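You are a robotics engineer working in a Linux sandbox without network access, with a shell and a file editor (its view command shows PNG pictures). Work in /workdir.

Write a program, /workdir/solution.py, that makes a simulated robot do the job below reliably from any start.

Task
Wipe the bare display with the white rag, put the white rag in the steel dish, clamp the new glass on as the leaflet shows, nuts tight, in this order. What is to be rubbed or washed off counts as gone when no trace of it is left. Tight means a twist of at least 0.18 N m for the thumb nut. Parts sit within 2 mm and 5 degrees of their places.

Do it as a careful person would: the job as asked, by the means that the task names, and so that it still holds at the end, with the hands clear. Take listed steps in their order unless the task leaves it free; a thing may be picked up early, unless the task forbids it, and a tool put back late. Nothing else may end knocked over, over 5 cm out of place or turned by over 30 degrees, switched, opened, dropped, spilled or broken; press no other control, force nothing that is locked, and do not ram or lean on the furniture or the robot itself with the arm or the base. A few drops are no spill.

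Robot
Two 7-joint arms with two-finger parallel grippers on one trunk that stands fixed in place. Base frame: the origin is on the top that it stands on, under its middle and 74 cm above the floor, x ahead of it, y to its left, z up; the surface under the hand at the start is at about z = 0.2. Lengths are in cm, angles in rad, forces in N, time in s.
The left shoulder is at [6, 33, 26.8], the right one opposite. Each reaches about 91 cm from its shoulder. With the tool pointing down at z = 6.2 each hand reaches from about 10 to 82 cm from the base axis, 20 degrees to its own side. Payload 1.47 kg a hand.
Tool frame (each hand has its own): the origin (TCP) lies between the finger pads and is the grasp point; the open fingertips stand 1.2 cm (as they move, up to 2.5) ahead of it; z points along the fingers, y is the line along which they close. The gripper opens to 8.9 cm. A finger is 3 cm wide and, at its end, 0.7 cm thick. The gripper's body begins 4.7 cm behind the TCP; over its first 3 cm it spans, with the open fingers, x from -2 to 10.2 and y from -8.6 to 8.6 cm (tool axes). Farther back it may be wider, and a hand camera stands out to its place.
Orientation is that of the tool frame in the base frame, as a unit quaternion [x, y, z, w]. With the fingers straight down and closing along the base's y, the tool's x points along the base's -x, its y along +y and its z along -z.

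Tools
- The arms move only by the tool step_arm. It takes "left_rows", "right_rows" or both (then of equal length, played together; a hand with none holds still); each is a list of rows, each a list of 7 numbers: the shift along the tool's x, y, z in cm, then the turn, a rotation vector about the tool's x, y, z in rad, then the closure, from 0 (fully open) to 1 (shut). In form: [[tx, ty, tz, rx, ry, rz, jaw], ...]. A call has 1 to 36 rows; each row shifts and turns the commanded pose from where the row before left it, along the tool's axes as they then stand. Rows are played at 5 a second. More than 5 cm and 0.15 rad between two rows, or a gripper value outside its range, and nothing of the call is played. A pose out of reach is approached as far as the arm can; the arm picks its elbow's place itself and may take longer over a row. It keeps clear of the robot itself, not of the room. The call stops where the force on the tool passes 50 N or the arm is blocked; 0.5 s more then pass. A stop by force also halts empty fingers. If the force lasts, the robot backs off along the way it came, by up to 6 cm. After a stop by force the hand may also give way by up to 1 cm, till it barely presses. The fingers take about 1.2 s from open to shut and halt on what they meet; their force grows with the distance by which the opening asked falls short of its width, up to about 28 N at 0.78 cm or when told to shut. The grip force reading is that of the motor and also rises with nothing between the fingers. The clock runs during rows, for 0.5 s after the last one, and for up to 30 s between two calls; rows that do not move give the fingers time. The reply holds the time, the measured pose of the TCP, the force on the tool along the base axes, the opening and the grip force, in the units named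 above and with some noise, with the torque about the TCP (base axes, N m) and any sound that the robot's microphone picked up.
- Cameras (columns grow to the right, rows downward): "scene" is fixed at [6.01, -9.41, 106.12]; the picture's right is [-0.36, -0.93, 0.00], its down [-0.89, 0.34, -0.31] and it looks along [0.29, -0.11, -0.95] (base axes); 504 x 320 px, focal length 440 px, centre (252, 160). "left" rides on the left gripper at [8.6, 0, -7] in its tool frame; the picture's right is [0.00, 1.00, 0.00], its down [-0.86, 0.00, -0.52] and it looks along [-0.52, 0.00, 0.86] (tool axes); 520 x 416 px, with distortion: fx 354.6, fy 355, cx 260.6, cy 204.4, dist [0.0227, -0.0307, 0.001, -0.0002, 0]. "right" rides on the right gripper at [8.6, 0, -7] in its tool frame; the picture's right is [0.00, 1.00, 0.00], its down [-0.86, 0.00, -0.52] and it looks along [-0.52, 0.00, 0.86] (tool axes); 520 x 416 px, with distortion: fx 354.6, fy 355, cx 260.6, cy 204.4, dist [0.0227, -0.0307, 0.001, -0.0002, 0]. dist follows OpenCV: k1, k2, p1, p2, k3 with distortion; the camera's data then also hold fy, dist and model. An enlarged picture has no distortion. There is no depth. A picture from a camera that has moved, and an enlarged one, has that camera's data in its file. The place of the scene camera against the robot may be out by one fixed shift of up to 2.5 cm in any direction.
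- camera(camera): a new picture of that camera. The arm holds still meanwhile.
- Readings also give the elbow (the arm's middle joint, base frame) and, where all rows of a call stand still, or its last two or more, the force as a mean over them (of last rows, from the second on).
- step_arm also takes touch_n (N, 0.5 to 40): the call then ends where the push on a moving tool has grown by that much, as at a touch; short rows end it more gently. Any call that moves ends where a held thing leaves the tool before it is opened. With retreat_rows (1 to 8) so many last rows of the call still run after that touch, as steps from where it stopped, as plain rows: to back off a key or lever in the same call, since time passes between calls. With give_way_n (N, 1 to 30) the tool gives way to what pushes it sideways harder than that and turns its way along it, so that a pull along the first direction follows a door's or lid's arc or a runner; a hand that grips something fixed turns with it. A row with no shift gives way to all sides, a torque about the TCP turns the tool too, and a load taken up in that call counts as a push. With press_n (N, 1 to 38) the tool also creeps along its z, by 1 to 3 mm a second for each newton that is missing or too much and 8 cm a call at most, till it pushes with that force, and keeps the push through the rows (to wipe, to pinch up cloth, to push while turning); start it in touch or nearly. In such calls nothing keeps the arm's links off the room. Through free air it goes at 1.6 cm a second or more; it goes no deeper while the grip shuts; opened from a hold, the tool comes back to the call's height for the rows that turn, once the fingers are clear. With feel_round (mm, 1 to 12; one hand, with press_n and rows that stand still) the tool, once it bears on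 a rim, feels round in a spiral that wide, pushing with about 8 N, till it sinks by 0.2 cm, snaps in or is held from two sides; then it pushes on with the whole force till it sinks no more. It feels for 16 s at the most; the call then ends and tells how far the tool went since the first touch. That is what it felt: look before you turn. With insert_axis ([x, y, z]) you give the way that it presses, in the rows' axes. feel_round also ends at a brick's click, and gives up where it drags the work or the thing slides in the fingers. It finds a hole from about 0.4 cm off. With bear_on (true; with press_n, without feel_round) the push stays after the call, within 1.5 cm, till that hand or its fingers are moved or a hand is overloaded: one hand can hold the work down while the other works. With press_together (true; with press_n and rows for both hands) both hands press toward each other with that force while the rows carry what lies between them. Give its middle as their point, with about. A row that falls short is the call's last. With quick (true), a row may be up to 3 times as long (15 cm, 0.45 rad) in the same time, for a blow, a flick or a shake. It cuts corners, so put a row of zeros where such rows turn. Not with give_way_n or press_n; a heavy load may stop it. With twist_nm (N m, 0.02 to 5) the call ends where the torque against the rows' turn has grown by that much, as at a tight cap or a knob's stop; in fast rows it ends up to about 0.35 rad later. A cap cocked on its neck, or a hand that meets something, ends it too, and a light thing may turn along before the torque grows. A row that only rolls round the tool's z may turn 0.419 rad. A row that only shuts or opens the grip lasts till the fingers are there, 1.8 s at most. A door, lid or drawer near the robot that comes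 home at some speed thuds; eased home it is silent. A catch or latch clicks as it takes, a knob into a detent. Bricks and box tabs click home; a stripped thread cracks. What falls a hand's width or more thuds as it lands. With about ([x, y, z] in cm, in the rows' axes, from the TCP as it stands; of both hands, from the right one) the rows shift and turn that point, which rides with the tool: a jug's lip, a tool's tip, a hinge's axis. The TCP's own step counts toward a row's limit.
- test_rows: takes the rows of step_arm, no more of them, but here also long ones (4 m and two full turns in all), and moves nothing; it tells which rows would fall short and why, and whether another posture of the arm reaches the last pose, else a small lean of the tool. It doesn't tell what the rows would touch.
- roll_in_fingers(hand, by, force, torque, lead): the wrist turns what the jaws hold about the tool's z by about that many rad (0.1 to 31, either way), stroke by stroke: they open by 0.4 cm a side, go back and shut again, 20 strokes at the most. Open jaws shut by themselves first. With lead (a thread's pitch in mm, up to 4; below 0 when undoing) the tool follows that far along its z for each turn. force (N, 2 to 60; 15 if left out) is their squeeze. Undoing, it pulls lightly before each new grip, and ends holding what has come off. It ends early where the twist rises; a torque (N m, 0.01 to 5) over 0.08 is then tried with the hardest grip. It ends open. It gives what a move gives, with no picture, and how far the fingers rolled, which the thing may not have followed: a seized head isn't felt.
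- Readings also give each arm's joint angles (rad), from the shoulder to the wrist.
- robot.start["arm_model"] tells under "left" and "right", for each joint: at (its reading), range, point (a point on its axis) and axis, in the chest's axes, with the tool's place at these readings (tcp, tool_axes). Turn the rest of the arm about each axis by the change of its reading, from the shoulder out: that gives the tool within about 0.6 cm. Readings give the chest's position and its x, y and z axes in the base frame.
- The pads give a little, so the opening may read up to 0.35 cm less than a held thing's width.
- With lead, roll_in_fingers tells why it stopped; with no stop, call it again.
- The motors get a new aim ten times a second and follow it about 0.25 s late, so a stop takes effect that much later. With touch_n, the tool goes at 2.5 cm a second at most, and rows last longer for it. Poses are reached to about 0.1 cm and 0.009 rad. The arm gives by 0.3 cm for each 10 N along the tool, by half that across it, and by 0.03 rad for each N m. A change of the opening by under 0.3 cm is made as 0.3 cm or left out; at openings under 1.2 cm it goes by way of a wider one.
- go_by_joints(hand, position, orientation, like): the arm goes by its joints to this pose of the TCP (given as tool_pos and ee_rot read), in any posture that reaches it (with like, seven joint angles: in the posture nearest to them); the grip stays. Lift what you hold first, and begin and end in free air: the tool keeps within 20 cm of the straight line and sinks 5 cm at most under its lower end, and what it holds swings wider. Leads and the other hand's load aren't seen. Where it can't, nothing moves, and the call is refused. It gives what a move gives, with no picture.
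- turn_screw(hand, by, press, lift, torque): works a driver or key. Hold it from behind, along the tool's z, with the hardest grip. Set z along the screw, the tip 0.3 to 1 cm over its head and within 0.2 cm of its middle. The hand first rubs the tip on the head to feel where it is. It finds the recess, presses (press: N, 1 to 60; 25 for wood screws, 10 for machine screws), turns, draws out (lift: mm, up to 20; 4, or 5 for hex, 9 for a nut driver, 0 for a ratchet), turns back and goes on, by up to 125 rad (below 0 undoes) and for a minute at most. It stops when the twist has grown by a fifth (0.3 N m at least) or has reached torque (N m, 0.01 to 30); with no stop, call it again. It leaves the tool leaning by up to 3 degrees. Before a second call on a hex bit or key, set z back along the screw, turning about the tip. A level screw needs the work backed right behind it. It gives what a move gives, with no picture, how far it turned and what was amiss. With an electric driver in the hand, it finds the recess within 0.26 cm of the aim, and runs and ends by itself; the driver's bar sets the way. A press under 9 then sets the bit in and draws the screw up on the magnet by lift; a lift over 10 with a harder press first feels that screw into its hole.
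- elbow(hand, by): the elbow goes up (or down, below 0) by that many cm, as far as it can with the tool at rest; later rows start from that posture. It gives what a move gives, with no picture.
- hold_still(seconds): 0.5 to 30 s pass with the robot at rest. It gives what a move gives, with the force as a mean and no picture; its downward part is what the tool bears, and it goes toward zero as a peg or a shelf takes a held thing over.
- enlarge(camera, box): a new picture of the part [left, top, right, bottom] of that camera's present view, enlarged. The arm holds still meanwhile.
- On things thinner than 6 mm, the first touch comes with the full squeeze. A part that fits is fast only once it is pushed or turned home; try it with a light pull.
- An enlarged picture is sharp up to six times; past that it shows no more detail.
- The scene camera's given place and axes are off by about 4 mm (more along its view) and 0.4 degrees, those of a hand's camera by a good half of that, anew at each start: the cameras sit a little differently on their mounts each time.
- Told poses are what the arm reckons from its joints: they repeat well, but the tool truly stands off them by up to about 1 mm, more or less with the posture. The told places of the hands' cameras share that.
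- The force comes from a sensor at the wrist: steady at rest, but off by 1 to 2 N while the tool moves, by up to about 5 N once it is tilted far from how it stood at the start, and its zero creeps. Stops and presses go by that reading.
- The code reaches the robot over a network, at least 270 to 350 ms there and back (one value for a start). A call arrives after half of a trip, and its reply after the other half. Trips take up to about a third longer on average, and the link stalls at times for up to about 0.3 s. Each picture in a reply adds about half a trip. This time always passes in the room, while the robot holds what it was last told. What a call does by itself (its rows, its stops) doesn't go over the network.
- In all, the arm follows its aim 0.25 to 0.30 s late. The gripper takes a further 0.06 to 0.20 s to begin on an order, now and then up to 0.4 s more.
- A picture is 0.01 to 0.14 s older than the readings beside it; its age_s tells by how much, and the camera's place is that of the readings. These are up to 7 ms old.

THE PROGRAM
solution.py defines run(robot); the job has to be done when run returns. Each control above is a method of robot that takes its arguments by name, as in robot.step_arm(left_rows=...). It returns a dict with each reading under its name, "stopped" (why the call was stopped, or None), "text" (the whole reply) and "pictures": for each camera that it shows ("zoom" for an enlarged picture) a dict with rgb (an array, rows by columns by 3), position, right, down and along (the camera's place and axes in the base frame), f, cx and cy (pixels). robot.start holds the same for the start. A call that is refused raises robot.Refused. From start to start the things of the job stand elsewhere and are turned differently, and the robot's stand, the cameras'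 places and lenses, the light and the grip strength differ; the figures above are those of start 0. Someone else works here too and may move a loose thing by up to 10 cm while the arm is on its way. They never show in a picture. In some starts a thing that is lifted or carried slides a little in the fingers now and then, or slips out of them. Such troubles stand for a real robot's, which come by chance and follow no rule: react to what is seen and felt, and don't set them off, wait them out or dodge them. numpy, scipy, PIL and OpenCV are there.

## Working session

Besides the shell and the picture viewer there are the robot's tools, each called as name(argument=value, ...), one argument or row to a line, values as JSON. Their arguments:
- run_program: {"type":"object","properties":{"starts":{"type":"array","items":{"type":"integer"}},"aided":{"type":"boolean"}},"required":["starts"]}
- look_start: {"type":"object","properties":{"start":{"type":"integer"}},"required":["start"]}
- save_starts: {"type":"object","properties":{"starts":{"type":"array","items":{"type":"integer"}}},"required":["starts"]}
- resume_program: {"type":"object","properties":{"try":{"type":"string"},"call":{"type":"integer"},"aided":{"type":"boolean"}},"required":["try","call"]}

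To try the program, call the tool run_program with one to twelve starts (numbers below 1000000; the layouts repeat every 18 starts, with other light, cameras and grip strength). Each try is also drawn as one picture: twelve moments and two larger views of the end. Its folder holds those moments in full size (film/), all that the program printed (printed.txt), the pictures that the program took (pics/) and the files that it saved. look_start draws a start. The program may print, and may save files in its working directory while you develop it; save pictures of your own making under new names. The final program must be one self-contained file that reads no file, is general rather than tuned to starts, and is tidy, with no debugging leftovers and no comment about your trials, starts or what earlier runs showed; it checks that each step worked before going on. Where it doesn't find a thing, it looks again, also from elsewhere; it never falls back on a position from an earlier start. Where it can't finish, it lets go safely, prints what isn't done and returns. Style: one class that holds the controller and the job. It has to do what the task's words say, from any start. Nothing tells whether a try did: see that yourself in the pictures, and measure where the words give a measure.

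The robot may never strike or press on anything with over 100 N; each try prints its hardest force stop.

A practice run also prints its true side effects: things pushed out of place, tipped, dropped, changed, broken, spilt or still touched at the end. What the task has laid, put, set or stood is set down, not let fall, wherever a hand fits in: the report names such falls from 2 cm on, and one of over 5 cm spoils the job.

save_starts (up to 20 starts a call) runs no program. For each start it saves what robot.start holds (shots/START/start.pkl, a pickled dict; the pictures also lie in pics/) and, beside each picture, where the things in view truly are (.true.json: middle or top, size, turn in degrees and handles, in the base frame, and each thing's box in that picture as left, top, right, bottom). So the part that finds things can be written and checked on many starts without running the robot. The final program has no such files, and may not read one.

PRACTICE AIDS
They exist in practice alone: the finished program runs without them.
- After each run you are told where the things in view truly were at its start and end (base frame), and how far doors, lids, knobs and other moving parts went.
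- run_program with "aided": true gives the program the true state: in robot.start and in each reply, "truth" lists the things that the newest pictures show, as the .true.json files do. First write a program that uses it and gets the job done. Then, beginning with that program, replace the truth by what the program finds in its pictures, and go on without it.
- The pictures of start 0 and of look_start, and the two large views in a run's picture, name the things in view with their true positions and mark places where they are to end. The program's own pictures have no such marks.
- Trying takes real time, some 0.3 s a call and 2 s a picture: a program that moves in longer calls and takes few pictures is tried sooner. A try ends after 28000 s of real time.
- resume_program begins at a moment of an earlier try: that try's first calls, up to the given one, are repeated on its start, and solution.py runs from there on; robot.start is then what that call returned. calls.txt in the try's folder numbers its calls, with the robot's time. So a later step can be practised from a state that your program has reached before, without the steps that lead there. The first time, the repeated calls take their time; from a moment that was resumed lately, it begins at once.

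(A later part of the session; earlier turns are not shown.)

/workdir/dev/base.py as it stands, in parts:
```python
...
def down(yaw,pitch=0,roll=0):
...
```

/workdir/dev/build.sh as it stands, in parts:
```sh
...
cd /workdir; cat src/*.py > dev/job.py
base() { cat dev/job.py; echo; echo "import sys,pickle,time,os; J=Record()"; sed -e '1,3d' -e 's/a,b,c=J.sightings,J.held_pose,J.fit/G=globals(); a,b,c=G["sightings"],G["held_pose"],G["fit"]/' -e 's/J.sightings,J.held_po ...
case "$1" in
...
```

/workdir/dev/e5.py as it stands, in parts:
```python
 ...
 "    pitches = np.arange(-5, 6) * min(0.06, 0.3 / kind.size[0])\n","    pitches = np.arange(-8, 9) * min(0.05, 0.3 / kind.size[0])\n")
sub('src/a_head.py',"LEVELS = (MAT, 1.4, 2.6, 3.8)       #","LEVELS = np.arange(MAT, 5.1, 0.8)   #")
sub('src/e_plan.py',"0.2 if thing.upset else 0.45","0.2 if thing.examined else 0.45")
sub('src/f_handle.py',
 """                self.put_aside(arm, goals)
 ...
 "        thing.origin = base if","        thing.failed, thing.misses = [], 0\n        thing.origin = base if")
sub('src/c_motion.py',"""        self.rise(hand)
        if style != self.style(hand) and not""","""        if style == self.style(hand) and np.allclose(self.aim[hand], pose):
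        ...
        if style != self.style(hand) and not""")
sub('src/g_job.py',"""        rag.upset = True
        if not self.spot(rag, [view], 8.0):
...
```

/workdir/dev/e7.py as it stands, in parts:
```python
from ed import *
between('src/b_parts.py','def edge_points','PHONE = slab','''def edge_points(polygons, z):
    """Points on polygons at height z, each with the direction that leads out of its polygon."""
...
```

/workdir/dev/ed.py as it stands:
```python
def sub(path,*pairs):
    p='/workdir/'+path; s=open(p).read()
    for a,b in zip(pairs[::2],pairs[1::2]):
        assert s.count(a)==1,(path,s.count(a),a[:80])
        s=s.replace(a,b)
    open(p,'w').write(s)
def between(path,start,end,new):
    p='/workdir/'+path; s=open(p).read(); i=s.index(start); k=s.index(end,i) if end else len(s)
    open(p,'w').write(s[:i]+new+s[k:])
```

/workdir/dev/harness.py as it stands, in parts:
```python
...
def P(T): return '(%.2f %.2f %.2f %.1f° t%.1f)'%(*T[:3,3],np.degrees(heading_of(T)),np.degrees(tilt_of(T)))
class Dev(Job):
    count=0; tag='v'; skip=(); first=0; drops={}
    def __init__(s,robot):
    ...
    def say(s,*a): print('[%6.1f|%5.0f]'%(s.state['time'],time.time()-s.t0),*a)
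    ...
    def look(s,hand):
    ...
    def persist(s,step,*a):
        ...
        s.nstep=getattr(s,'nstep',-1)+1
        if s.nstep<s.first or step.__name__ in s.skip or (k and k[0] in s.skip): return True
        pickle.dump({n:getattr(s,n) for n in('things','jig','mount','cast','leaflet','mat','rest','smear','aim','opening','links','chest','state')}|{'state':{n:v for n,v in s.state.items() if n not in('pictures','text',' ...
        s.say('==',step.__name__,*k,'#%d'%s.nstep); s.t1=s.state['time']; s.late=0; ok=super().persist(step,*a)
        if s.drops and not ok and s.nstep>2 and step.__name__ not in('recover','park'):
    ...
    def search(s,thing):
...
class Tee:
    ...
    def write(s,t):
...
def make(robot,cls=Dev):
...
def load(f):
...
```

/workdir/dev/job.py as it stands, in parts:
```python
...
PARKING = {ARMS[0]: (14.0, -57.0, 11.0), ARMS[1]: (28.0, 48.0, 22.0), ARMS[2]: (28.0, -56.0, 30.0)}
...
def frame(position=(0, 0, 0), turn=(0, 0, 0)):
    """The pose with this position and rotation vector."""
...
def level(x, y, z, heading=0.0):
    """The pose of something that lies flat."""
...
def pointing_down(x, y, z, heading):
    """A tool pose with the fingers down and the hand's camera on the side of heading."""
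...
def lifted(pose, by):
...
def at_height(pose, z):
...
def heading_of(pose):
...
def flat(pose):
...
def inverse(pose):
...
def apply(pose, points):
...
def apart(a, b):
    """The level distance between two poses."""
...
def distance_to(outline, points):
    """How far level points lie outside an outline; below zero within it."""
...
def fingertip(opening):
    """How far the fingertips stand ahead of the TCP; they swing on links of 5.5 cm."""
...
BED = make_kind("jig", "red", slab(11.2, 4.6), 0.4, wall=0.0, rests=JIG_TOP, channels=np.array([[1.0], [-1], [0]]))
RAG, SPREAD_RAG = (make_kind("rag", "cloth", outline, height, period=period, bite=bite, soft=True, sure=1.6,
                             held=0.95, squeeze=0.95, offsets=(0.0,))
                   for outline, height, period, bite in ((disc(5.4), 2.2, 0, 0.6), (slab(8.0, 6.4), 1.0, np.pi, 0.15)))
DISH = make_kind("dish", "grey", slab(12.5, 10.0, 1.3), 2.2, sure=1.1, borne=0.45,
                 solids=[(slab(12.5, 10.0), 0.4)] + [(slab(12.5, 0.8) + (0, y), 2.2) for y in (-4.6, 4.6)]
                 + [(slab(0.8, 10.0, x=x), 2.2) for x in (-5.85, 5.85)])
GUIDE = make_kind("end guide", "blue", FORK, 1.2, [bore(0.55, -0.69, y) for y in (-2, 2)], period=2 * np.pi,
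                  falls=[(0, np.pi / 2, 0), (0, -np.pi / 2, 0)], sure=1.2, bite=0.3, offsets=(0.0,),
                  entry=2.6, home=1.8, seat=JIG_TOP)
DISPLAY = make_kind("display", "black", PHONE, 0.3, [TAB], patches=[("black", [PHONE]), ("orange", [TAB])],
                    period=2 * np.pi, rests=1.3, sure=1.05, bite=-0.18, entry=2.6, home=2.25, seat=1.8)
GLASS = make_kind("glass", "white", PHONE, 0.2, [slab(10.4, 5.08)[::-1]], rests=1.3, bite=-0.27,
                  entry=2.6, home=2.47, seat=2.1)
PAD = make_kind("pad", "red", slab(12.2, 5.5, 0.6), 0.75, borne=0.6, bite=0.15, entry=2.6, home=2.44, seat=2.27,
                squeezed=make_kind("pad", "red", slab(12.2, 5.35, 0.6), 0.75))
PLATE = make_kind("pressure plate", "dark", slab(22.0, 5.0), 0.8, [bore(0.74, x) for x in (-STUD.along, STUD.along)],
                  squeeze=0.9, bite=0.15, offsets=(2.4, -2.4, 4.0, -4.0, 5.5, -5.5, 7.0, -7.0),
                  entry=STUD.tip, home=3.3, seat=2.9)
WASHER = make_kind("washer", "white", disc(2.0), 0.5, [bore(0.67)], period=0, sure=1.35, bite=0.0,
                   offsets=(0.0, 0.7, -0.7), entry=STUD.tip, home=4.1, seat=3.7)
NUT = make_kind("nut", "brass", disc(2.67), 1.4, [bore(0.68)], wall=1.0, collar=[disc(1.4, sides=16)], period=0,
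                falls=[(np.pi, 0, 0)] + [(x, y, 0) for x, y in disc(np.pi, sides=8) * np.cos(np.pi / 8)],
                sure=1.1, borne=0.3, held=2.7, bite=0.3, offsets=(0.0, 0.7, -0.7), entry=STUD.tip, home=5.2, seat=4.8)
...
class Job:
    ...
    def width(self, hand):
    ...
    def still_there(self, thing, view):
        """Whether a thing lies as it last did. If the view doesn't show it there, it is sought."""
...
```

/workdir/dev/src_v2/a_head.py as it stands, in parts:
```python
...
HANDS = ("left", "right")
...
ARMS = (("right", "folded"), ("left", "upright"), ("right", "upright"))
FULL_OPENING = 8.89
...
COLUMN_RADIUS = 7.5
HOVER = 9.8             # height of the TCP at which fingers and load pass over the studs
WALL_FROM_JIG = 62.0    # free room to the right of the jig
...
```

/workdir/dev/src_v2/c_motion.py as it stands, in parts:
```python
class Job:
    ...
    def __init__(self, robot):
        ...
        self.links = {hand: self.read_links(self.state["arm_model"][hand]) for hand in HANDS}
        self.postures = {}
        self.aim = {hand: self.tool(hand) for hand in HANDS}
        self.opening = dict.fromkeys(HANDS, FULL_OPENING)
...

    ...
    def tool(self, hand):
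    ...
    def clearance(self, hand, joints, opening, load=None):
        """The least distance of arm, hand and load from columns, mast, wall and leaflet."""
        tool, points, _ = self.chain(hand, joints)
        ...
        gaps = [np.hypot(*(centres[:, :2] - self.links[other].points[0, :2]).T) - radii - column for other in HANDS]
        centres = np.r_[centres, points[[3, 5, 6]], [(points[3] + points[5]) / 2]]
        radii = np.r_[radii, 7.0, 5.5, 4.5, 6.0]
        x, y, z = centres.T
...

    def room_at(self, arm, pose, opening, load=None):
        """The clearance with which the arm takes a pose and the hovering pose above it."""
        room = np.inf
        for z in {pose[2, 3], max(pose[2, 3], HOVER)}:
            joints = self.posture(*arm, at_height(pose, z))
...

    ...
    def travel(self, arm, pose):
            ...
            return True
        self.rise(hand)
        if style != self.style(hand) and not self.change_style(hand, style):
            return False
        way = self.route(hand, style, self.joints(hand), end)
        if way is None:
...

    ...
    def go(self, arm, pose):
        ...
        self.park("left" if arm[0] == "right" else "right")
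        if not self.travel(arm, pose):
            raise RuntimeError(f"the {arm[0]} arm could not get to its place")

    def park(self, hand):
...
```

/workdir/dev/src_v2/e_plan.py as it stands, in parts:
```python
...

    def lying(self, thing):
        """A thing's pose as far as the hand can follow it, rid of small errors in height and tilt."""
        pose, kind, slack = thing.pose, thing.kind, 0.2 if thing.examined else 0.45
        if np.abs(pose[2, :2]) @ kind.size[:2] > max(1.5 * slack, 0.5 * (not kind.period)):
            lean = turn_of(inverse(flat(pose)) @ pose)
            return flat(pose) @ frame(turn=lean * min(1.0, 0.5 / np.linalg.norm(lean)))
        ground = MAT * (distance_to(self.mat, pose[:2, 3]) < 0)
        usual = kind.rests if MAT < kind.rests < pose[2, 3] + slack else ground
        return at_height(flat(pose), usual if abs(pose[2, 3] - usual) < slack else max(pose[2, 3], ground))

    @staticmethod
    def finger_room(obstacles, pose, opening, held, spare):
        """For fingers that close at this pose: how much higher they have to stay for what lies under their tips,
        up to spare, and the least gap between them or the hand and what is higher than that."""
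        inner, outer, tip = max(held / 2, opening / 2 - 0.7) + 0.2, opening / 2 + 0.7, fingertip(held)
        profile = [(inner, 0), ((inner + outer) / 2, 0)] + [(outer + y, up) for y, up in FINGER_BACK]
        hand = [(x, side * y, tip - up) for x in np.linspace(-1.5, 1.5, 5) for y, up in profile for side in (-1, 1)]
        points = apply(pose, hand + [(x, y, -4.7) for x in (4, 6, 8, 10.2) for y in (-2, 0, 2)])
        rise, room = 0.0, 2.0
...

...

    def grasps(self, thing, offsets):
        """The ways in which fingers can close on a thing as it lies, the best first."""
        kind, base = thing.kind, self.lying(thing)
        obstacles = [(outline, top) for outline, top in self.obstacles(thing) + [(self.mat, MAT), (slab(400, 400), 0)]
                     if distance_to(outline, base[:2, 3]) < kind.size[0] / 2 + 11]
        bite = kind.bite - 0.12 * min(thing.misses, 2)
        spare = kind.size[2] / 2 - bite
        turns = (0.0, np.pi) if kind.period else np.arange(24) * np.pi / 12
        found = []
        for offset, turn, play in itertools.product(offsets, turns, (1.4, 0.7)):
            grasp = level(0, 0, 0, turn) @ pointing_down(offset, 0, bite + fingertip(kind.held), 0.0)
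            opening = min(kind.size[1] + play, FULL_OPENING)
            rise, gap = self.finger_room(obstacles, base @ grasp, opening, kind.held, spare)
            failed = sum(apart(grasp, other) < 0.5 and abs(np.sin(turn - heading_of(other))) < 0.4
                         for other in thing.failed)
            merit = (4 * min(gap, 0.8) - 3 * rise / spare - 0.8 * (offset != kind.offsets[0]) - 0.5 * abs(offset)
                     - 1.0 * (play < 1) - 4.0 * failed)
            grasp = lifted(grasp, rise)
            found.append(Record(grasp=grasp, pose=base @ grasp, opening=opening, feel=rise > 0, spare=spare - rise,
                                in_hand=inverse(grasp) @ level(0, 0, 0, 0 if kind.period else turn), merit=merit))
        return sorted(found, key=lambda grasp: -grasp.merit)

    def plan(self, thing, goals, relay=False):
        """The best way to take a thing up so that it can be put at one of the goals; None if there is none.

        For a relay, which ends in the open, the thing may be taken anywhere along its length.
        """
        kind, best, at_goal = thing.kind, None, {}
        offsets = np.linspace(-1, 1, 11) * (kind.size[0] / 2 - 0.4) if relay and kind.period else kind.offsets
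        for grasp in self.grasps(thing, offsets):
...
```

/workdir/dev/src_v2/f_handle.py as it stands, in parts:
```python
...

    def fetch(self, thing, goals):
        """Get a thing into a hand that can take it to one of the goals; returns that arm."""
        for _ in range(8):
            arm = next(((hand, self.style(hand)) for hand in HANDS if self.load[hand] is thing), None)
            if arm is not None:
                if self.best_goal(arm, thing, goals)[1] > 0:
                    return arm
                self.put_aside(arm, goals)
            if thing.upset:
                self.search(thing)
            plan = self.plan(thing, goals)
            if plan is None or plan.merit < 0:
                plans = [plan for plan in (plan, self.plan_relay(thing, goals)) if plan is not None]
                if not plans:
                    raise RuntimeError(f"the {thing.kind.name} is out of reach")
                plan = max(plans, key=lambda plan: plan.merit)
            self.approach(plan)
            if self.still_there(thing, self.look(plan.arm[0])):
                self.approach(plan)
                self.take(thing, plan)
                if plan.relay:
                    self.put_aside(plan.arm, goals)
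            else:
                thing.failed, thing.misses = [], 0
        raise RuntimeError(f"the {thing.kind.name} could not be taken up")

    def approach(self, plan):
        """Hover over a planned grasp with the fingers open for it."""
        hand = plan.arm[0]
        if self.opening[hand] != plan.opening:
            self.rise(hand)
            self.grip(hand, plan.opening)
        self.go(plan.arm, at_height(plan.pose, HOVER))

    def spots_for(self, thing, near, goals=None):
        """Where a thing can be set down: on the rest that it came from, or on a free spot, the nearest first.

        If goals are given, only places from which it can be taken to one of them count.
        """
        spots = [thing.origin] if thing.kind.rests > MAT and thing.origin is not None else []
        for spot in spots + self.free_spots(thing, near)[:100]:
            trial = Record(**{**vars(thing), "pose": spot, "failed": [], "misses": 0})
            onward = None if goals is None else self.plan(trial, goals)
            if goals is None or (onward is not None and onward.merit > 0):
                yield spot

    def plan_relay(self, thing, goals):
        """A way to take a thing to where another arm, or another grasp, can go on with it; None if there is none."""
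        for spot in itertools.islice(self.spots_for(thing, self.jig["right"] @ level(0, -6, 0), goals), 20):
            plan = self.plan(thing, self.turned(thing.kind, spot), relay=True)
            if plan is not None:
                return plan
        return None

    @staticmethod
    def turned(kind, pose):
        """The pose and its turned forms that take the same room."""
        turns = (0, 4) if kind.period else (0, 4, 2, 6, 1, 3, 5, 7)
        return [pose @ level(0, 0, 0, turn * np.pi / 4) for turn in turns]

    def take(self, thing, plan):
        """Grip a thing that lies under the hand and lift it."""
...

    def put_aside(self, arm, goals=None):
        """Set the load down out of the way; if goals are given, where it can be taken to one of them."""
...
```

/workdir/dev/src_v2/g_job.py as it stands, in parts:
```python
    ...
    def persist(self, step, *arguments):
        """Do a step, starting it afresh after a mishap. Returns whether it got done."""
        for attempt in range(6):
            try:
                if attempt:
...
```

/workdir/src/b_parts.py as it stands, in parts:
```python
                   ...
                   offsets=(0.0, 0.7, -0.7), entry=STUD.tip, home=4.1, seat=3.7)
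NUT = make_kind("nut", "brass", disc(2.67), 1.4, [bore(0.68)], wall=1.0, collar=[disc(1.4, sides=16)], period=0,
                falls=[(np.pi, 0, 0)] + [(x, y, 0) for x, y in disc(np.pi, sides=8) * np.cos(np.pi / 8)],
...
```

```bash
cd /workdir && cat > dev/e8.py <<'E'
from ed import *
sub('src/b_parts.py','disc(2.67), 1.4, [bore(0.68)], wall=1.0,','disc(2.74), 1.4, [bore(0.62)], wall=0.9,')
sub('src/a_head.py','''HOVER = 9.8 ''','''HAND_BODY = ([(x, y, -4.7) for x in (4, 6, 8, 10.2) for y in (-2, 0, 2)] + [(-2, y, -4.7) for y in range(-8, 9, 2)]
             + [(-4, y, z) for y in (-3, 0, 3) for z in range(-20, -7, 2)])
RIGHTING = Record(start=0.15, swing=1.37)   # a toppled thing is taken with this slant and turned by this much at most
HOVER = 9.8 ''')
sub('src/c_motion.py','''        self.postures = {}
''','''        self.postures, self.blocked = {}, []
''','''        """The least distance of arm, hand and load from columns, mast, wall and leaflet."""''',
'''        """The least distance of arm, hand and load from columns, mast, wall, leaflet and what is on the bench."""''',
'''        centres = np.r_[centres, points[[3, 5, 6]], [(points[3] + points[5]) / 2]]
''','''        gaps.append(points[[3, 5], 2] - (7.0, 5.5) - STUD.tip)
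        centres = np.r_[centres, points[[3, 5, 6]], [(points[3] + points[5]) / 2]]
''','''        room = np.inf
        for z in''','''        if any(hand == arm[0] and apart(pose, other) < 3 and pose[:3, 0] @ other[:3, 0] > 0.9
               for hand, other in self.blocked):
            return -np.inf
        room = np.inf
        for z in''','''        if not self.travel(arm, pose):
            raise''','''        if not self.travel(arm, pose):
            self.blocked.append((arm[0], pose))
            raise''')
sub('src/e_plan.py','''        """A thing's pose as far as the hand can follow it, rid of small errors in height and tilt."""
        pose, kind, slack = thing.pose, thing.kind, 0.2 if thing.examined else 0.45
''','''        """A thing's pose as far as the hand can follow it, rid of small errors in height and tilt.

        For a toppled thing it is a level pose about its middle, with x the way that its top points.
        """
        pose, kind, slack = thing.pose, thing.kind, 0.2 if thing.examined else 0.45
        if self.toppled(thing):
            return level(*(pose @ kind.middle)[:3, 3], np.arctan2(pose[1, 2], pose[0, 2])) @ inverse(kind.middle)
''','''    def lying(self, thing):''','''    @staticmethod
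    def toppled(thing):
        return bool(thing.kind.falls) and thing.pose[2, 2] < 0.7

    def lying(self, thing):''',
'''hand + [(x, y, -4.7) for x in (4, 6, 8, 10.2) for y in (-2, 0, 2)])''','''hand + HAND_BODY)''')
between('src/e_plan.py','    def grasps(','    def plan(','''    def grasps(self, thing, offsets):
        """The ways in which fingers can close on a thing as it lies without striking anything, the best first."""
        kind, base = thing.kind, self.lying(thing)
        obstacles = [(outline, top) for outline, top in self.obstacles(thing) + [(self.mat, MAT), (slab(400, 400), 0)]
                     if distance_to(outline, base[:2, 3]) < kind.size[0] / 2 + 11]
        bite, slant = kind.bite - 0.12 * min(thing.misses, 2), 0.0
        turns = (0.0, np.pi) if kind.period else np.arange(24) * np.pi / 12
        if self.toppled(thing):
            bite, slant = kind.middle[2, 3] - 0.7, RIGHTING.start
            turns = turns if thing.pose[2, 2] < -0.95 else (0.0,)
        spare = kind.middle[2, 3] - bite
        found = []
        for offset, turn, play in itertools.product(offsets, turns, (1.4, 0.7)):
            tips = level(0, 0, 0, turn) @ frame((offset, 0, bite), (0, slant, 0))
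            grasp = tips @ pointing_down(0, 0, fingertip(kind.held), 0.0)
            opening = min(kind.size[1] + play, FULL_OPENING)
            rise, gap = self.finger_room(obstacles, base @ grasp, opening, kind.held, spare)
            failed = sum(apart(grasp, other) < 0.5 and abs(np.sin(turn - heading_of(other))) < 0.4
                         for other in thing.failed)
            merit = (4 * min(gap, 0.8) - 3 * rise / spare - 0.8 * (offset != kind.offsets[0]) - 0.5 * abs(offset)
                     - 1.0 * (play < 1) - 4.0 * failed)
            grasp = lifted(grasp, rise)
            if gap > 0 and failed < 2:
                found.append(Record(grasp=grasp, pose=base @ grasp, opening=opening, feel=rise > 0,
                                    in_hand=inverse(grasp) @ level(0, 0, 0, 0 if kind.period else turn),
                                    spare=spare - rise, merit=merit))
        return sorted(found, key=lambda grasp: -grasp.merit)

''')
open('/workdir/src/e_plan.py','a').write('''
    def plan_righting(self, thing):
        """A way to take a toppled thing and to set it down turned toward upright; None if there is none."""
        kind, obstacles, grasps = thing.kind, self.obstacles(thing), self.grasps(thing, thing.kind.offsets)
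        swing = min(np.arccos(thing.pose[2, 2]), RIGHTING.swing)
        swung = frame((0, 0, 1.3), (0, -swing, 0)) @ inverse(kind.middle)
        for spot in self.free_spots(thing, thing.pose)[:150:3] if grasps else ():
            goals = [pose @ swung for pose in self.turned(kind, spot)]
            goals = [goal for goal in goals if self.finger_room(
                obstacles, goal @ inverse(grasps[0].in_hand), grasps[0].opening, kind.held, 0.0)[1] > 1.0]
            plan = self.plan(thing, goals) if goals else None
            if plan is not None:
                plan.goal = goals[self.best_goal(plan.arm, Record(kind=kind, in_hand=plan.in_hand), goals)[0]]
                return plan
        return None

    def ways_out(self, thing):
        """Level shifts that bring a thing toward the open without pushing it against anything, the best first."""
        rim = apply(thing.pose, np.concatenate([face.points[face.rim] for face in thing.kind.faces]))
        headings, lengths = np.arange(16) * np.pi / 8, np.arange(0, 10, 0.5)
        shifts = np.c_[np.cos(headings), np.sin(headings)][:, None] * lengths[:, None]
        outlines = [outline for outline, top in self.obstacles(thing) if top > rim[:, 2].min() + 0.2]
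        outlines += [self.links[hand].points[0, :2] + disc(2 * COLUMN_RADIUS + 8, sides=12) for hand in HANDS]
        room = np.min([distance_to(outline, rim[:, :2] + shifts[:, :, None]).min(-1) for outline in outlines], 0)
        passable = np.minimum.accumulate(room, 1) > min(room[0, 0], 0) - 0.15
        merit = np.where(passable & (lengths > 1), np.minimum(room, 2.5) - 0.1 * lengths, -np.inf)
        best = [shifts[way, merit[way].argmax()] for way in np.argsort(-merit.max(1)) if passable[way, 3]]
        return [frame((*shift * min(1.0, thing.kind.size[1] / np.linalg.norm(shift)), 0)) for shift in best]

    def plan_pull(self, thing):
        """A way to draw a thing toward the open with the shut fingertips on its top; None if there is none."""
        kind, obstacles = thing.kind, self.obstacles(thing)
        middle = thing.pose @ kind.middle
        top = middle[2, 3] + (kind.size[0] if self.toppled(thing) and middle[2, 2] > -0.8 else kind.wall) / 2
        places = [at_height(flat(middle @ frame((along, 0, 0))), top)
                  for along in np.array([0, 1, -1]) * max(kind.size[0] - kind.size[1], 0) / 2]
        poses = [turned @ pointing_down(0, 0, fingertip(0), 0) for place in places for turned in self.turned(kind, place)]
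        poses = [pose for pose in poses if self.finger_room(obstacles, pose, 0, 0, 0.0)[1] > 0.1]
        for shift, pose, arm in itertools.product(self.ways_out(thing), poses, ARMS):
            if min(self.room_at(arm, pose, 0), self.room_at(arm, shift @ pose, 0)) > 0:
                return Record(arm=arm, pose=pose, shift=shift, opening=0.0)
        return None
''')
between('src/f_handle.py','    def fetch(','    def approach(','''    def fetch(self, thing, goals):
        """Get a thing into a hand that can take it to one of the goals; returns that arm."""
        for _ in range(10):
            arm = next(((hand, self.style(hand)) for hand in HANDS if self.load[hand] is thing), None)
            if arm is not None:
                if self.best_goal(arm, thing, goals)[1] > 0:
                    return arm
                self.put_aside(arm, goals)
            if thing.upset:
                self.search(thing)
            plan = self.plan_righting(thing) if self.toppled(thing) else self.plan_fetch(thing, goals)
            if plan is None:
                self.pull_clear(thing)
            elif self.toppled(thing):
                self.set_upright(thing, plan)
            else:
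                self.pick_up(thing, plan, goals)
        raise RuntimeError(f"the {thing.kind.name} could not be taken up")

    def pick_up(self, thing, plan, goals):
        """Carry out a plan to take a thing, unless a look from above shows that it has been moved."""
        hand = plan.arm[0]
        self.approach(plan)
        if self.still_there(thing, self.look(hand)):
            self.approach(plan)
            self.take(thing, plan)
            if not thing.kind.soft:
                self.check_hold(hand)
            if plan.relay:
                self.put_aside(plan.arm, goals)
        else:
            thing.failed, thing.misses = [], 0

    def set_upright(self, thing, plan):
        """Take a toppled thing, swing it by up to nearly a quarter turn and set it down."""
        self.approach(plan)
        self.take(thing, plan)
        thing.upset = True
        self.go(plan.arm, at_height(plan.goal @ inverse(thing.in_hand), HOVER))
        self.set_down(plan.arm[0])

    def pull_clear(self, thing):
        """Draw a thing that the fingers cannot get at toward the open."""
        plan = self.plan_pull(thing)
        thing.upset, thing.failed = True, []
        if plan is None:
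            raise RuntimeError(f"the {thing.kind.name} is out of reach")
        hand = plan.arm[0]
        self.approach(plan)
        if self.lower(hand, plan.pose[2, 3] + 1.5, step=0.5) or not self.lower(hand, plan.pose[2, 3] - 1.0, force=2.5):
            raise RuntimeError(f"the fingertips did not meet the top of the {thing.kind.name}")
        rows = self.rows(hand, self.aim[hand], plan.shift @ self.aim[hand], 0.4)
        self.call("step_arm", **{hand + "_rows": rows}, press_n=3)
        self.aim[hand], thing.pose = self.tool(hand), plan.shift @ thing.pose
        self.rise(hand)

''')
between('src/f_handle.py','    def spots_for(','    def take(','')
sub('src/f_handle.py','''        self.rise(hand)
        if not kind.soft:
            self.check_hold(hand)
''','''        self.rise(hand)
''')
sub('src/e_plan.py','''    def plan_righting(''','''    def spots_for(self, thing, near, goals=None):
        """Where a thing can be set down: on the rest that it came from, or on a free spot, the nearest first.

        If goals are given, only places from which it can be taken to one of them count.
        """
        spots = [thing.origin] if thing.kind.rests > MAT and thing.origin is not None else []
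        for spot in spots + self.free_spots(thing, near)[:100]:
            trial = Record(**{**vars(thing), "pose": spot, "failed": [], "misses": 0})
            onward = None if goals is None else self.plan(trial, goals)
            if goals is None or (onward is not None and onward.merit > 0):
                yield spot

    def plan_fetch(self, thing, goals):
        """The best way to take a thing to one of the goals, if need be by way of a spot from which another
        arm or another grasp can go on with it; None if there is none."""
        direct = self.plan(thing, goals)
        if direct is not None and direct.merit > 0:
            return direct
        for spot in itertools.islice(self.spots_for(thing, self.jig["right"] @ level(0, -6, 0), goals), 20):
            relay = self.plan(thing, self.turned(thing.kind, spot), relay=True)
            if relay is not None:
                return relay if direct is None or relay.merit > direct.merit else direct
        return direct

    def plan_righting(''','''    @staticmethod
    def toppled(thing):''','''    @staticmethod
    def turned(kind, pose):
        """The pose and its turned forms that take the same room."""
        turns = (0, 4) if kind.period else (0, 4, 2, 6, 1, 3, 5, 7)
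        return [pose @ level(0, 0, 0, turn * np.pi / 4) for turn in turns]

    @staticmethod
    def toppled(thing):''')
sub('src/g_job.py','''        for attempt in range(6):
''','''        self.blocked = []
        for attempt in range(6):
''')
sub('dev/harness.py','''    def put_aside(s''','''    def set_upright(s,t,plan):
        s.say('  RIGHT',plan.arm,'goal',P(plan.goal),np.round(s.posture(*plan.arm,plan.goal@inverse(plan.in_hand)),2)); super().set_upright(t,plan); s.t1+=40
    def plan_pull(s,t):
        p=super().plan_pull(t); s.say('  PULL',p and (p.arm,P(p.pose),p.shift[:2,3])); s.t1+=20; return p
    def put_aside(s''')
E
cd dev && python3 e8.py && sh build.sh final && cat p1.py && cat resume.py && python3 m10.py '028_*' 'nut' | awk '{print}' | cut -c1-100
```

```text
from off import *
for r in RUNS[:int(sys.argv[1])]:
    j=offjob(); F=sorted(glob.glob(r+'/v*survey.pkl')); V=[dload(j,f) for f in F]; t0=time.time()
    it=iter(V); j.look_from=lambda *a:next(it,None)
    def nosearch(t): print('   SEARCH',t.kind.name); t.pose=truths(V[-1],t.kind)[0]
    j.search=nosearch
    j.survey()
    L=[t for t in V[-1].truth if t['name']=='leaflet'][0]; T=level(*L['centre'][:2],0,np.radians(L['yaw']))@frame((0,-9.65,0))
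    print(r[-12:],'leaflet',j.leaflet is not None and P(inverse(T)@j.leaflet),' '.join('%s %.2f'%(t.kind.name[:4],min(apart(t.pose,x) for x in truths(V[-1],t.kind))) for t in j.things),'%.0fs'%(time.time()-t0))
    jig=at_height(truths(V[-1],BED)[0],0); j.jig={'left':jig,'right':jig}; j.mat=mat_in(j.overview)
    j.state['right_joint angles']=j.posture('right','folded',pointing_down(*PARKING[ARMS[0]],0)).tolist()
    t0=time.time(); out=[]
    any_way=np.pi/4*np.array([0,4,2,6,1,3,5,7])
    todo=[(j.all_of(RAG)[0],j.turned(DISPLAY,lifted(j.lying(j.all_of(DISPLAY)[0]),.3)))]
    for k,al,tu in ((GUIDE,-GUIDE_ALONG,[0]),(DISPLAY,0,[np.pi]),(GLASS,0,[0,np.pi]),(PAD,0,[0,np.pi]),(PLATE,0,[0,np.pi]),(WASHER,0,any_way),(NUT,0,any_way)):
        ts=sorted(j.all_of(k),key=lambda t:t.pose[1,3])
        for i,t in enumerate(ts): todo.append((t,[jig@level((-9.6,9.6)[i] if len(ts)>1 else al,0,k.seat,a) for a in tu]))
    for t,goals in todo:
        p=j.plan(t,goals); rel=''
        if p is None:
            p=j.plan_relay(t,goals); rel='RELAY '
            if p is None: out.append(t.kind.name+' NONE'); continue
        out.append('%s%s %s%s o%.1f w%.1f m%.1f%s'%(rel,t.kind.name[:4],p.arm[0][0],p.arm[1][0],-p.in_hand[0,3],p.opening-t.kind.size[1],p.merit,' FEEL' if p.feel else ''))
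        t.pose=goals[0] if t.kind is not RAG else j.all_of(DISH)[0].pose
    print('    ',' | '.join(out),'%.0fs'%(time.time()-t0))
import sys,pickle,base64,zlib,os,re
f=sys.argv[1]; d=pickle.load(open(f,'rb')); t=d['state']['time']
call=[l.split()[0] for l in open(os.path.dirname(f)+'/calls.txt') if re.match(r'\d+ ',l) and abs(float(l.split()[1])-t)<0.5][-1]
print('resume call',call,'time',t,file=sys.stderr)
print(f'''
def run(robot):
    import base64,zlib
    d=pickle.loads(zlib.decompress(base64.b64decode({base64.b64encode(zlib.compress(open(f,'rb').read()))!r})))
    class R:
        start=dict(d['state'])
        def __getattr__(s,n): return getattr(robot,n)
    j=make(R()); vars(j).update(d); j.first={int(f[-5:-3])}; j.skip={sys.argv[2].split()!r}; j.drops=dict({sys.argv[3]})
    kinds={{k.name:k for k in (BED,RAG,DISH,GUIDE,DISPLAY,GLASS,PAD,PLATE,WASHER,NUT)}}
    for n,t in enumerate(j.things):
        t.kind=kinds[t.kind.name]; t.number=n
        for k,v in dict(upset=False,examined=False,searches=0,failed=[],misses=0).items(): vars(t).setdefault(k,v)
    j.run()
''')
420 65 nut 0.82+0.88 [-5.19  4.88  0.09] tilt 0/0 alt 1.44 t173 4 7.4s
420 75 nut 0.59+0.91 [-0.12  0.03  0.1 ] tilt 179/180 alt 1.18 t1 4 7.1s
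421 93 nut 0.52+0.94 [3.57 6.82 0.01] tilt 0/180 alt 1.25 t168 4 9.0s
421 103 nut 0.59+0.94 [-0.03  0.11  0.03] tilt 0/0 alt 1.26 t178 4 9.2s
422 113 nut 0.76+0.96 [ 0.14 -0.04  0.03] tilt 145/144 alt 1.57 t36 4 9.5s
423 72 nut 0.78+0.98 [ 0.02 -0.14  0.02] tilt 0/0 alt 1.32 t179 4 9.6s
423 82 nut 0.81+0.96 [ 0.03 -0.15  0.03] tilt 0/0 alt 1.26 t177 4 9.6s
424 88 nut 0.44+0.81 [-0.03 -0.01  0.1 ] tilt 89/90 alt 0.77 t0 4 8.9s
424 112 nut 0.60+0.98 [-0.09  0.    0.11] tilt 39/40 alt 1.21 t141 4 9.4s
425 68 nut 0.86+1.00 [0.14 0.02 0.05] tilt 0/0 alt 1.12 t164 4 9.2s
425 78 nut 0.61+0.93 [-0.2   0.01  0.07] tilt 0/0 alt 1.25 t178 4 9.3s
426 75 nut 0.54+0.91 [ 0.08 -0.1   0.08] tilt 0/0 alt 1.16 t172 4 9.3s
426 85 nut 0.55+0.93 [0.   0.08 0.08] tilt 0/0 alt 1.17 t178 4 9.4s
427 66 nut 0.83+0.93 [-0.01  0.12  0.05] tilt 0/0 alt 1.32 t176 4 9.0s
427 74 nut 0.55+0.94 [ 0.06 -0.08  0.07] tilt 0/0 alt 1.12 t163 4 9.0s
428 66 nut 0.79+0.96 [-0.08 -0.05  0.06] tilt 0/0 alt 1.29 t177 4 10.1s
428 76 nut 0.59+0.90 [ 0.1  -0.02  0.06] tilt 179/180 alt 1.30 t18 4 11.0s
428 82 nut 0.92+0.98 [0.06 0.05 0.07] tilt 180/180 alt 1.41 t1 4 11.4s
429 72 nut 0.54+0.86 [ 0.08 -0.05  0.04] tilt 89/90 alt 0.84 t0 4 10.9s
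429 96 nut 0.73+0.94 [ 0.09 -0.1   0.02] tilt 180/180 alt 1.50 t0 4 11.4s
430 73 nut 0.73+0.95 [-7.12  5.36  0.05] tilt 0/180 alt 1.47 t172 4 11.8s
430 85 nut 0.58+0.93 [0.04 0.04 0.05] tilt 179/180 alt 1.20 t2 4 11.7s
431 66 nut 0.61+0.91 [ 0.06 -0.1   0.05] tilt 0/0 alt 1.22 t179 4 11.5s
431 76 nut 0.62+0.88 [0.11 0.05 0.1 ] tilt 0/0 alt 1.22 t178 4 11.6s
```

```bash
cd /workdir/dev && python3 - <<'E'
from ed import *
between('dev/p1.py',"        p=j.plan(t,goals); rel=''","        out.append('%s%s","""        p=j.plan_fetch(t,goals)
        if p is None: out.append(t.kind.name+' NONE'); continue
        rel='RELAY '*p.relay
""")
open('/workdir/dev/resume.py','w').write('''import sys,pickle,base64,zlib,os,re
f=sys.argv[1]; after=f.endswith('+'); f=f.rstrip('+'); d=pickle.load(open(f,'rb')); t=d['state']['time']
C=[l.split() for l in open(os.path.dirname(f)+'/calls.txt') if re.match(r'\\d+ ',l)]
call=[c[0] for c in C if abs(float(c[1])-t)<0.5][-1]
if after: call=[c[0] for c in C if float(c[1])>t and 'hold_still' in ' '.join(c)][0]
print('resume call',call,'time',t,file=sys.stderr)
name=[l for l in open(os.path.dirname(f)+'/log.txt') if l.rstrip().endswith('#%d'%int(f[-5:-3]))][0]
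print(f"""
def run(robot):
    import base64,zlib
    d=pickle.loads(zlib.decompress(base64.b64decode({base64.b64encode(zlib.compress(open(f,'rb').read()))!r})))
    class R:
        start=dict(d['state'])
        def __getattr__(s,n): return getattr(robot,n)
    j=make(R()); vars(j).update(d); j.first={int(f[-5:-3])}; j.skip={sys.argv[2].split()!r}; j.drops=dict({sys.argv[3]})
    j.last=j.first+{int(os.environ.get('STEPS',99))}-1
    kinds={{k.name:k for k in (BED,RAG,DISH,GUIDE,DISPLAY,GLASS,PAD,PLATE,WASHER,NUT)}}
    for n,t in enumerate(j.things): t.kind=kinds[t.kind.name]
    if {after}:
        j.state.update(robot.hold_still(seconds=0.5)); j.after=True
        for h in HANDS: j.aim[h]=j.tool(h); j.opening[h]=j.width(h)
    j.run()
""")
''')
sub('dev/harness.py',"if s.nstep<s.first or","if s.nstep<s.first or s.nstep>s.last or","first=0;","first=0; last=99; after=False;",
"        s.say('==',step.__name__","""        if s.after:
            s.after=False; h=max(HANDS,key=lambda h:apart(s.tool(h),level(*PARKING[h,s.style(h)]))); a[0].pose=at_height(flat(s.tool(h)),MAT); a[0].upset=True
        s.say('==',step.__name__""")
E
python3 p1.py 18 2>&1 | grep -v leaflet | sed 's/ w1.4//g; s/ o-\?0.0//g' | cut -c1-250; cd ..; STEPS=1 sh dev/build.sh resume runs/028_start420/state12.st+; grep -n "#12" -A6 runs/028_start420/log.txt | cut -c1-150
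```

```text
     rag rf m4.2 | end  rf m4.2 | disp lu m3.8 | glas lu m4.0 | pad rf m4.1 | pres rf o2.4 m2.6 | wash rf m3.8 FEEL | wash rf m3.8 FEEL | nut lu m4.1 | nut lu m4.2 1s
     rag rf m4.2 | end  rf m4.2 | disp lu m4.2 | glas rf m4.1 | pad rf m4.2 | pres rf o-7.0 m-1.9 FEEL | wash rf m3.8 FEEL | wash rf m3.8 FEEL | nut rf m4.2 | nut rf m4.2 3s
     rag rf m4.2 | end  rf m4.1 | disp lu m4.2 | glas lu m4.2 | pad rf m4.2 | pres rf o2.4 m2.7 | wash rf m3.8 FEEL | wash rf m3.8 FEEL | nut lu m4.2 | nut rf m4.2 1s
     rag rf m4.2 | end  rf m4.0 | disp lu m4.2 | glas lu m4.2 | pad rf m4.2 | pres rf o-2.4 m1.1 FEEL | wash rf m3.8 FEEL | wash rf m3.1 FEEL | nut rf m4.2 | nut lu m4.2 1s
     rag lu m4.2 | end  rf m4.2 | disp lu m4.0 | glas lu m4.1 | pad rf m4.2 | pres rf o2.4 m2.9 | wash rf m3.8 FEEL | wash lu m3.8 FEEL | nut lu m4.2 | nut rf m4.2 2s
   SEARCH nut
     rag lu m4.2 | end  rf m4.1 | disp lu m4.1 | glas lu m4.1 | pad rf m4.1 | pres rf o-2.4 m2.0 | wash rf m3.8 FEEL | wash lu o-0.7 m2.2 FEEL | nut lu m4.1 | nut lu m4.2 2s
     rag rf m4.2 | end  rf m4.1 | disp lu m4.2 | glas lu m4.2 | pad rf m4.1 | pres rf o2.4 m3.0 | wash rf m1.4 FEEL | wash rf m3.8 FEEL | nut lu m4.2 | nut lu m3.9 2s
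     rag rf m4.2 | end  rf m4.0 | disp lu m3.9 | glas rf m4.2 | pad rf m4.1 | pres rf o2.4 m2.7 | wash rf m3.8 FEEL | wash rf m3.8 FEEL | nut rf o0.7 m2.4 | nut lu m4.2 1s
     rag rf m4.2 | end  rf m4.1 | disp lu m4.2 | glas lu m4.2 | pad rf m4.2 | pres rf o2.4 m2.9 | wash rf m3.8 FEEL | wash rf m3.7 FEEL | nut lu m4.0 | nut lu m4.2 2s
     rag rf m4.2 | end  rf m4.1 | disp lu m3.9 | glas lu m4.2 | pad rf m4.1 | pres rf o2.4 m1.9 FEEL | wash rf o-0.7 m2.6 FEEL | wash lu m3.8 FEEL | nut rf m4.2 | nut lu m4.2 2s
     rag rf m4.2 | end  rf m3.4 | disp lu m3.8 | glas lu m4.1 | pad rf m4.1 | pres rf o2.4 m3.0 | wash rf m3.8 FEEL | wash rf m3.8 FEEL | nut lu m4.2 | nut lu m4.2 1s
     rag rf m4.2 | end  rf m4.0 | disp lu m3.9 | glas lu m4.2 | pad rf m4.1 | pres rf o2.4 m2.0 FEEL | wash rf m3.8 FEEL | wash rf m3.8 FEEL | nut lu m4.1 | nut lu m4.2 2s
128:[ 589.8|  929] == place_on_jig nut #12
129-[ 594.4|  934]   confirm 62 nut True (32.88 -3.94 0.30 0.0° t0.0) 0.97+0.94/1.00  TRUE [32.9, -3.9] [0.2, 1.6] y105.0 t0
130-[ 594.4|  934]   take ('right', 'folded') (32.98 -4.15 2.98 105.0° t0.0) open 4.1 merit 4.20 off -0.0  
131-[ 604.4|  943]   grip 2.79 24.0 (32.91 -3.91 2.99 104.8° t0.2) [-0.5, 0.1, -0.2]
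132-[ 606.2|  947]   hold 63 (-0.04 -0.11 0.02 -0.0° t0.2) 1.00/1.00 at (32.97 -4.01 7.06 104.8° t0.3) TRUE [32.9, -3.9] [7.0, 8.4] y105.0 t0
133-[ 608.2|  949]   DROP 0.0 (32.88 -4.01 9.56 104.8° t0.2)
134-[ 613.4|  954]    LOST in step_arm None [[28.0, 48.01, 22.01], [32.87, -4.0, 9.56]] [6.72, 2.12]resume call 300 time 589.8
```

```bash
cd /workdir && cat > dev/resume.py <<'E'
import sys,pickle,base64,zlib,os,re
S={}
for f in sys.argv[1].split():
    after=f.endswith('+'); f=f.rstrip('+')
    if ':' in f: r,n=f.split(':'); f='runs/%s_start%s/state%02d.st'%(*r.split('_'),int(n))
    d=pickle.load(open(f,'rb')); t=d['state']['time']
    for x in d['things']: x.kind=x.kind.name
    C=[l.split() for l in open(os.path.dirname(f)+'/calls.txt') if re.match(r'\d+ ',l)]
    call=[c for c in C if abs(float(c[1])-t)<0.5][-1]
    if after: call=[c for c in C if float(c[1])>t and 'hold_still' in ' '.join(c)][0]
    print(f,'resume call',call[0],'time',call[1],file=sys.stderr)
    S[float(call[1])]=(base64.b64encode(zlib.compress(pickle.dumps(d))),int(f[-5:-3]),after)
print(f"""
def run(robot):
    import base64,zlib
    S={S!r}
    blob,first,after=S[min(S,key=lambda t:abs(t-robot.start['time']))]
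    d=pickle.loads(zlib.decompress(base64.b64decode(blob)))
    class R:
        start=dict(d['state'])
        def __getattr__(s,n): return getattr(robot,n)
    j=make(R()); vars(j).update(d); j.first=first; j.skip={sys.argv[2].split()!r}; j.drops=dict({sys.argv[3]})
    j.last=j.first+{int(os.environ.get('STEPS',99))}-1
    kinds={{k.name:k for k in (BED,RAG,DISH,GUIDE,DISPLAY,GLASS,PAD,PLATE,WASHER,NUT)}}
    for t in j.things: t.kind=kinds[t.kind]
    if after:
        j.state.update(robot.hold_still(seconds=0.5)); j.after=True; j.lenient=True
        for h in HANDS: j.aim[h]=j.tool(h); j.opening[h]=j.width(h)
    j.run()
""")
E
STEPS=1 sh dev/build.sh resume "028_420:12+ 028_424:5+ 028_421:6+ 028_423:7+ 028_424:12+ 028_431:13+ 028_430:9+ 028_422:13+"
```

```text
runs/028_start420/state12.st resume call 300 time 611.8
runs/028_start424/state05.st resume call 48 time 107.2
runs/028_start421/state06.st resume call 109 time 228.0
runs/028_start423/state07.st resume call 106 time 233.6
runs/028_start424/state12.st resume call 319 time 680.4
runs/028_start431/state13.st resume call 320 time 594.5
runs/028_start430/state09.st resume call 203 time 396.5
runs/028_start422/state13.st resume call 437 time 869.0
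```

resume_program(
  try="028_start424",
  call=48,
  aided=true,
)

```text
start 424: the program ran to its end; ended at 226 s after 53 calls; force stops 0; side effects: none; picture: runs/030_start424/film.png
truly, at the start (base frame, cm): white rag middle [38.9, -26.3, 1.5], its own corners [[40.6, -23.7, 2.2], [41.4, -24.4, 1.6], [41.2, -24.4, 1.0], [39.9, -24.1, 0.5]], 31% lying open; bare display middle [27.9, 0.8, 1.5], turned 24.0 degrees; dish top [41.5, -14.8, 0.6], turned -90.0 degrees; end guide middle [41.0, -42.4, 0.8], turned -4.0 degrees; cover glass middle [23.4, 10.8, 1.4], turned 24.0 degrees; silicone pad middle [32.8, -41.3, 0.6], turned -96.0 degrees; pressure plate middle [22.6, -53.2, 0.6], turned 103.0 degrees; nylon washer middle [49.6, -32.9, 0.5], turned -119.0 degrees; thumb nut middle [43.4, 9.8, 0.9], turned -111.0 degrees; thumb nut middle [40.5, -2.2, 0.9], turned 111.0 degrees; leaflet middle [65.1, -22.6, 13.5], turned -93.0 degrees; glass rest middle [25.5, 6.3, 0.8], turned -66.0 degrees; steel dish middle [41.5, -14.8, 1.3], turned -90.0 degrees; heat tape roll middle [68.5, -72.0, 1.0], turned -90.0 degrees
truly, at the end (base frame, cm): white rag middle [38.9, -26.3, 1.5], its own corners [[40.6, -23.7, 2.2], [41.4, -24.4, 1.6], [41.2, -24.4, 1.0], [39.9, -24.1, 0.5]], 31% lying open; bare display middle [27.9, 0.8, 1.5], turned 24.0 degrees; dish top [41.5, -14.8, 0.6], turned -90.0 degrees; end guide middle [28.0, -26.5, 2.0], turned -90.0 degrees; cover glass middle [23.4, 10.8, 1.4], turned 24.0 degrees; silicone pad middle [32.8, -41.3, 0.6], turned -96.0 degrees; pressure plate middle [22.6, -53.2, 0.6], turned 103.0 degrees; nylon washer middle [49.6, -32.9, 0.5], turned -119.0 degrees; thumb nut middle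 [43.4, 9.8, 0.9], turned -111.0 degrees; thumb nut middle [40.5, -2.2, 0.9], turned 111.0 degrees; steel dish middle [41.5, -14.8, 1.3], turned -90.0 degrees; glass rest middle [25.5, 6.3, 0.8], turned -66.0 degrees; leaflet middle [65.1, -22.6, 13.5], turned -93.0 degrees; stock carton middle [65.1, 31.4, 7.5], turned 3.0 degrees; stock carton middle [65.3, 31.7, 4.5], turned 0.0 degrees
The job is done.
```

resume_program(
  try="028_start421",
  call=109,
  aided=true,
)

```text
start 421: the program ran to its end; ended at 534 s after 119 calls; force stops 0; side effects: none; picture: runs/031_start421/film.png
truly, at the start (base frame, cm): white rag middle [38.9, -21.3, 1.5], its own corners [[40.6, -18.7, 2.2], [41.4, -19.4, 1.6], [41.2, -19.4, 1.0], [39.9, -19.1, 0.5]], 31% lying open; bare display middle [29.6, 9.2, 1.5], turned 23.0 degrees; dish top [41.5, -9.8, 0.6], turned -90.0 degrees; end guide middle [23.1, -55.1, 0.8], turned -136.0 degrees; cover glass middle [25.2, 19.3, 1.4], turned 23.0 degrees; silicone pad middle [38.8, -32.7, 0.6], turned -115.0 degrees; pressure plate middle [19.7, -34.1, 0.6], turned -88.0 degrees; nylon washer middle [44.5, -44.9, 0.5], turned 93.0 degrees; nylon washer middle [31.9, -49.5, 0.5], turned -41.0 degrees; thumb nut middle [33.5, 0.4, 0.9], turned 75.0 degrees; thumb nut middle [42.0, 7.1, 0.9], turned 33.0 degrees; steel dish middle [41.5, -9.8, 1.3], turned -90.0 degrees; leaflet middle [65.3, -14.0, 13.5], turned -94.0 degrees; glass rest middle [27.2, 14.7, 0.8], turned -67.0 degrees; stock carton middle [65.1, 36.4, 7.5], turned 3.0 degrees; stock carton middle [65.3, 36.7, 4.5], turned 0.0 degrees
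truly, at the end (base frame, cm): white rag middle [38.9, -21.3, 1.5], its own corners [[40.6, -18.7, 2.2], [41.4, -19.4, 1.6], [41.2, -19.4, 1.0], [39.9, -19.1, 0.5]], 31% lying open; bare display middle [28.0, -15.0, 2.0], turned -90.0 degrees; dish top [41.5, -9.8, 0.6], turned -90.0 degrees; end guide middle [28.0, -21.5, 2.0], turned -90.0 degrees; cover glass middle [25.2, 19.4, 1.4], turned 24.0 degrees; silicone pad middle [38.8, -32.7, 0.6], turned -115.0 degrees; pressure plate middle [19.7, -34.1, 0.6], turned -88.0 degrees; nylon washer middle [44.5, -44.9, 0.5], turned 93.0 degrees; thumb nut middle [33.3, 0.6, 0.9], turned 71.0 degrees; steel dish middle [41.5, -9.8, 1.3], turned -90.0 degrees; glass rest middle [27.2, 14.8, 0.8], turned -66.0 degrees; leaflet middle [65.3, -14.0, 13.5], turned -94.0 degrees
Mishap: the fingers did not close on the display.
Mishap: the fingers did not close on the display.
Mishap: the display hangs askew in the fingers.
The job is done.
```

resume_program(
  try="028_start420",
  call=300,
  aided=true,
)

```text
start 420: the program ran to its end; ended at 677 s after 26 calls; force stops 0; side effects: none; picture: runs/032_start420/film.png
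truly, at the start (base frame, cm): white rag middle [33.9, -31.3, 1.5], its own corners [[35.6, -28.7, 2.2], [36.4, -29.4, 1.6], [36.2, -29.4, 1.0], [34.9, -29.1, 0.5]], 31% lying open; bare display middle [17.1, -1.6, 1.5], turned 1.0 degrees; dish top [36.5, -19.8, 0.6], turned -90.0 degrees; end guide middle [42.1, -62.2, 0.8], turned -79.0 degrees; cover glass middle [16.9, 9.4, 1.4], turned 1.0 degrees; silicone pad middle [24.6, -44.9, 0.6], turned -82.0 degrees; nylon washer middle [47.0, -44.5, 0.5], turned -71.0 degrees; nylon washer middle [33.1, -43.6, 0.5], turned 71.0 degrees; thumb nut middle [32.9, -3.9, 0.9], turned 105.0 degrees; thumb nut middle [27.8, 0.9, 0.9], turned 0.0 degrees; leaflet middle [57.6, -16.4, 13.5], turned -85.0 degrees; steel dish middle [36.5, -19.8, 1.3], turned -90.0 degrees; stock carton middle [60.1, 26.4, 7.5], turned 3.0 degrees; stock carton middle [60.3, 26.7, 4.5], turned 0.0 degrees; stock carton middle [60.5, 27.0, 1.5], turned -2.0 degrees; glass rest middle [17.0, 4.4, 0.8], turned -89.0 degrees
truly, at the end (base frame, cm): white rag middle [33.9, -31.3, 1.5], its own corners [[35.6, -28.7, 2.2], [36.4, -29.4, 1.6], [36.2, -29.4, 1.0], [34.9, -29.1, 0.5]], 31% lying open; bare display middle [23.1, -25.0, 1.9], turned -90.0 degrees; dish top [36.5, -19.8, 0.6], turned -90.0 degrees; end guide middle [23.0, -31.6, 2.0], turned -90.0 degrees; cover glass middle [23.0, -25.0, 2.2], turned 90.0 degrees; silicone pad middle [23.0, -25.0, 2.6], turned -90.0 degrees; pressure plate middle [23.0, -25.0, 3.3], turned 90.0 degrees; nylon washer middle [23.0, -34.6, 4.0], turned -68.0 degrees; thumb nut middle [23.0, -34.6, 5.5], turned 180.0 degrees; thumb nut middle [27.8, 0.9, 0.9], turned 0.0 degrees; steel dish middle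 [36.5, -19.8, 1.3], turned -90.0 degrees; leaflet middle [57.6, -16.4, 13.5], turned -85.0 degrees; glass rest middle [17.0, 4.4, 0.8], turned -89.0 degrees
The job is done.
```

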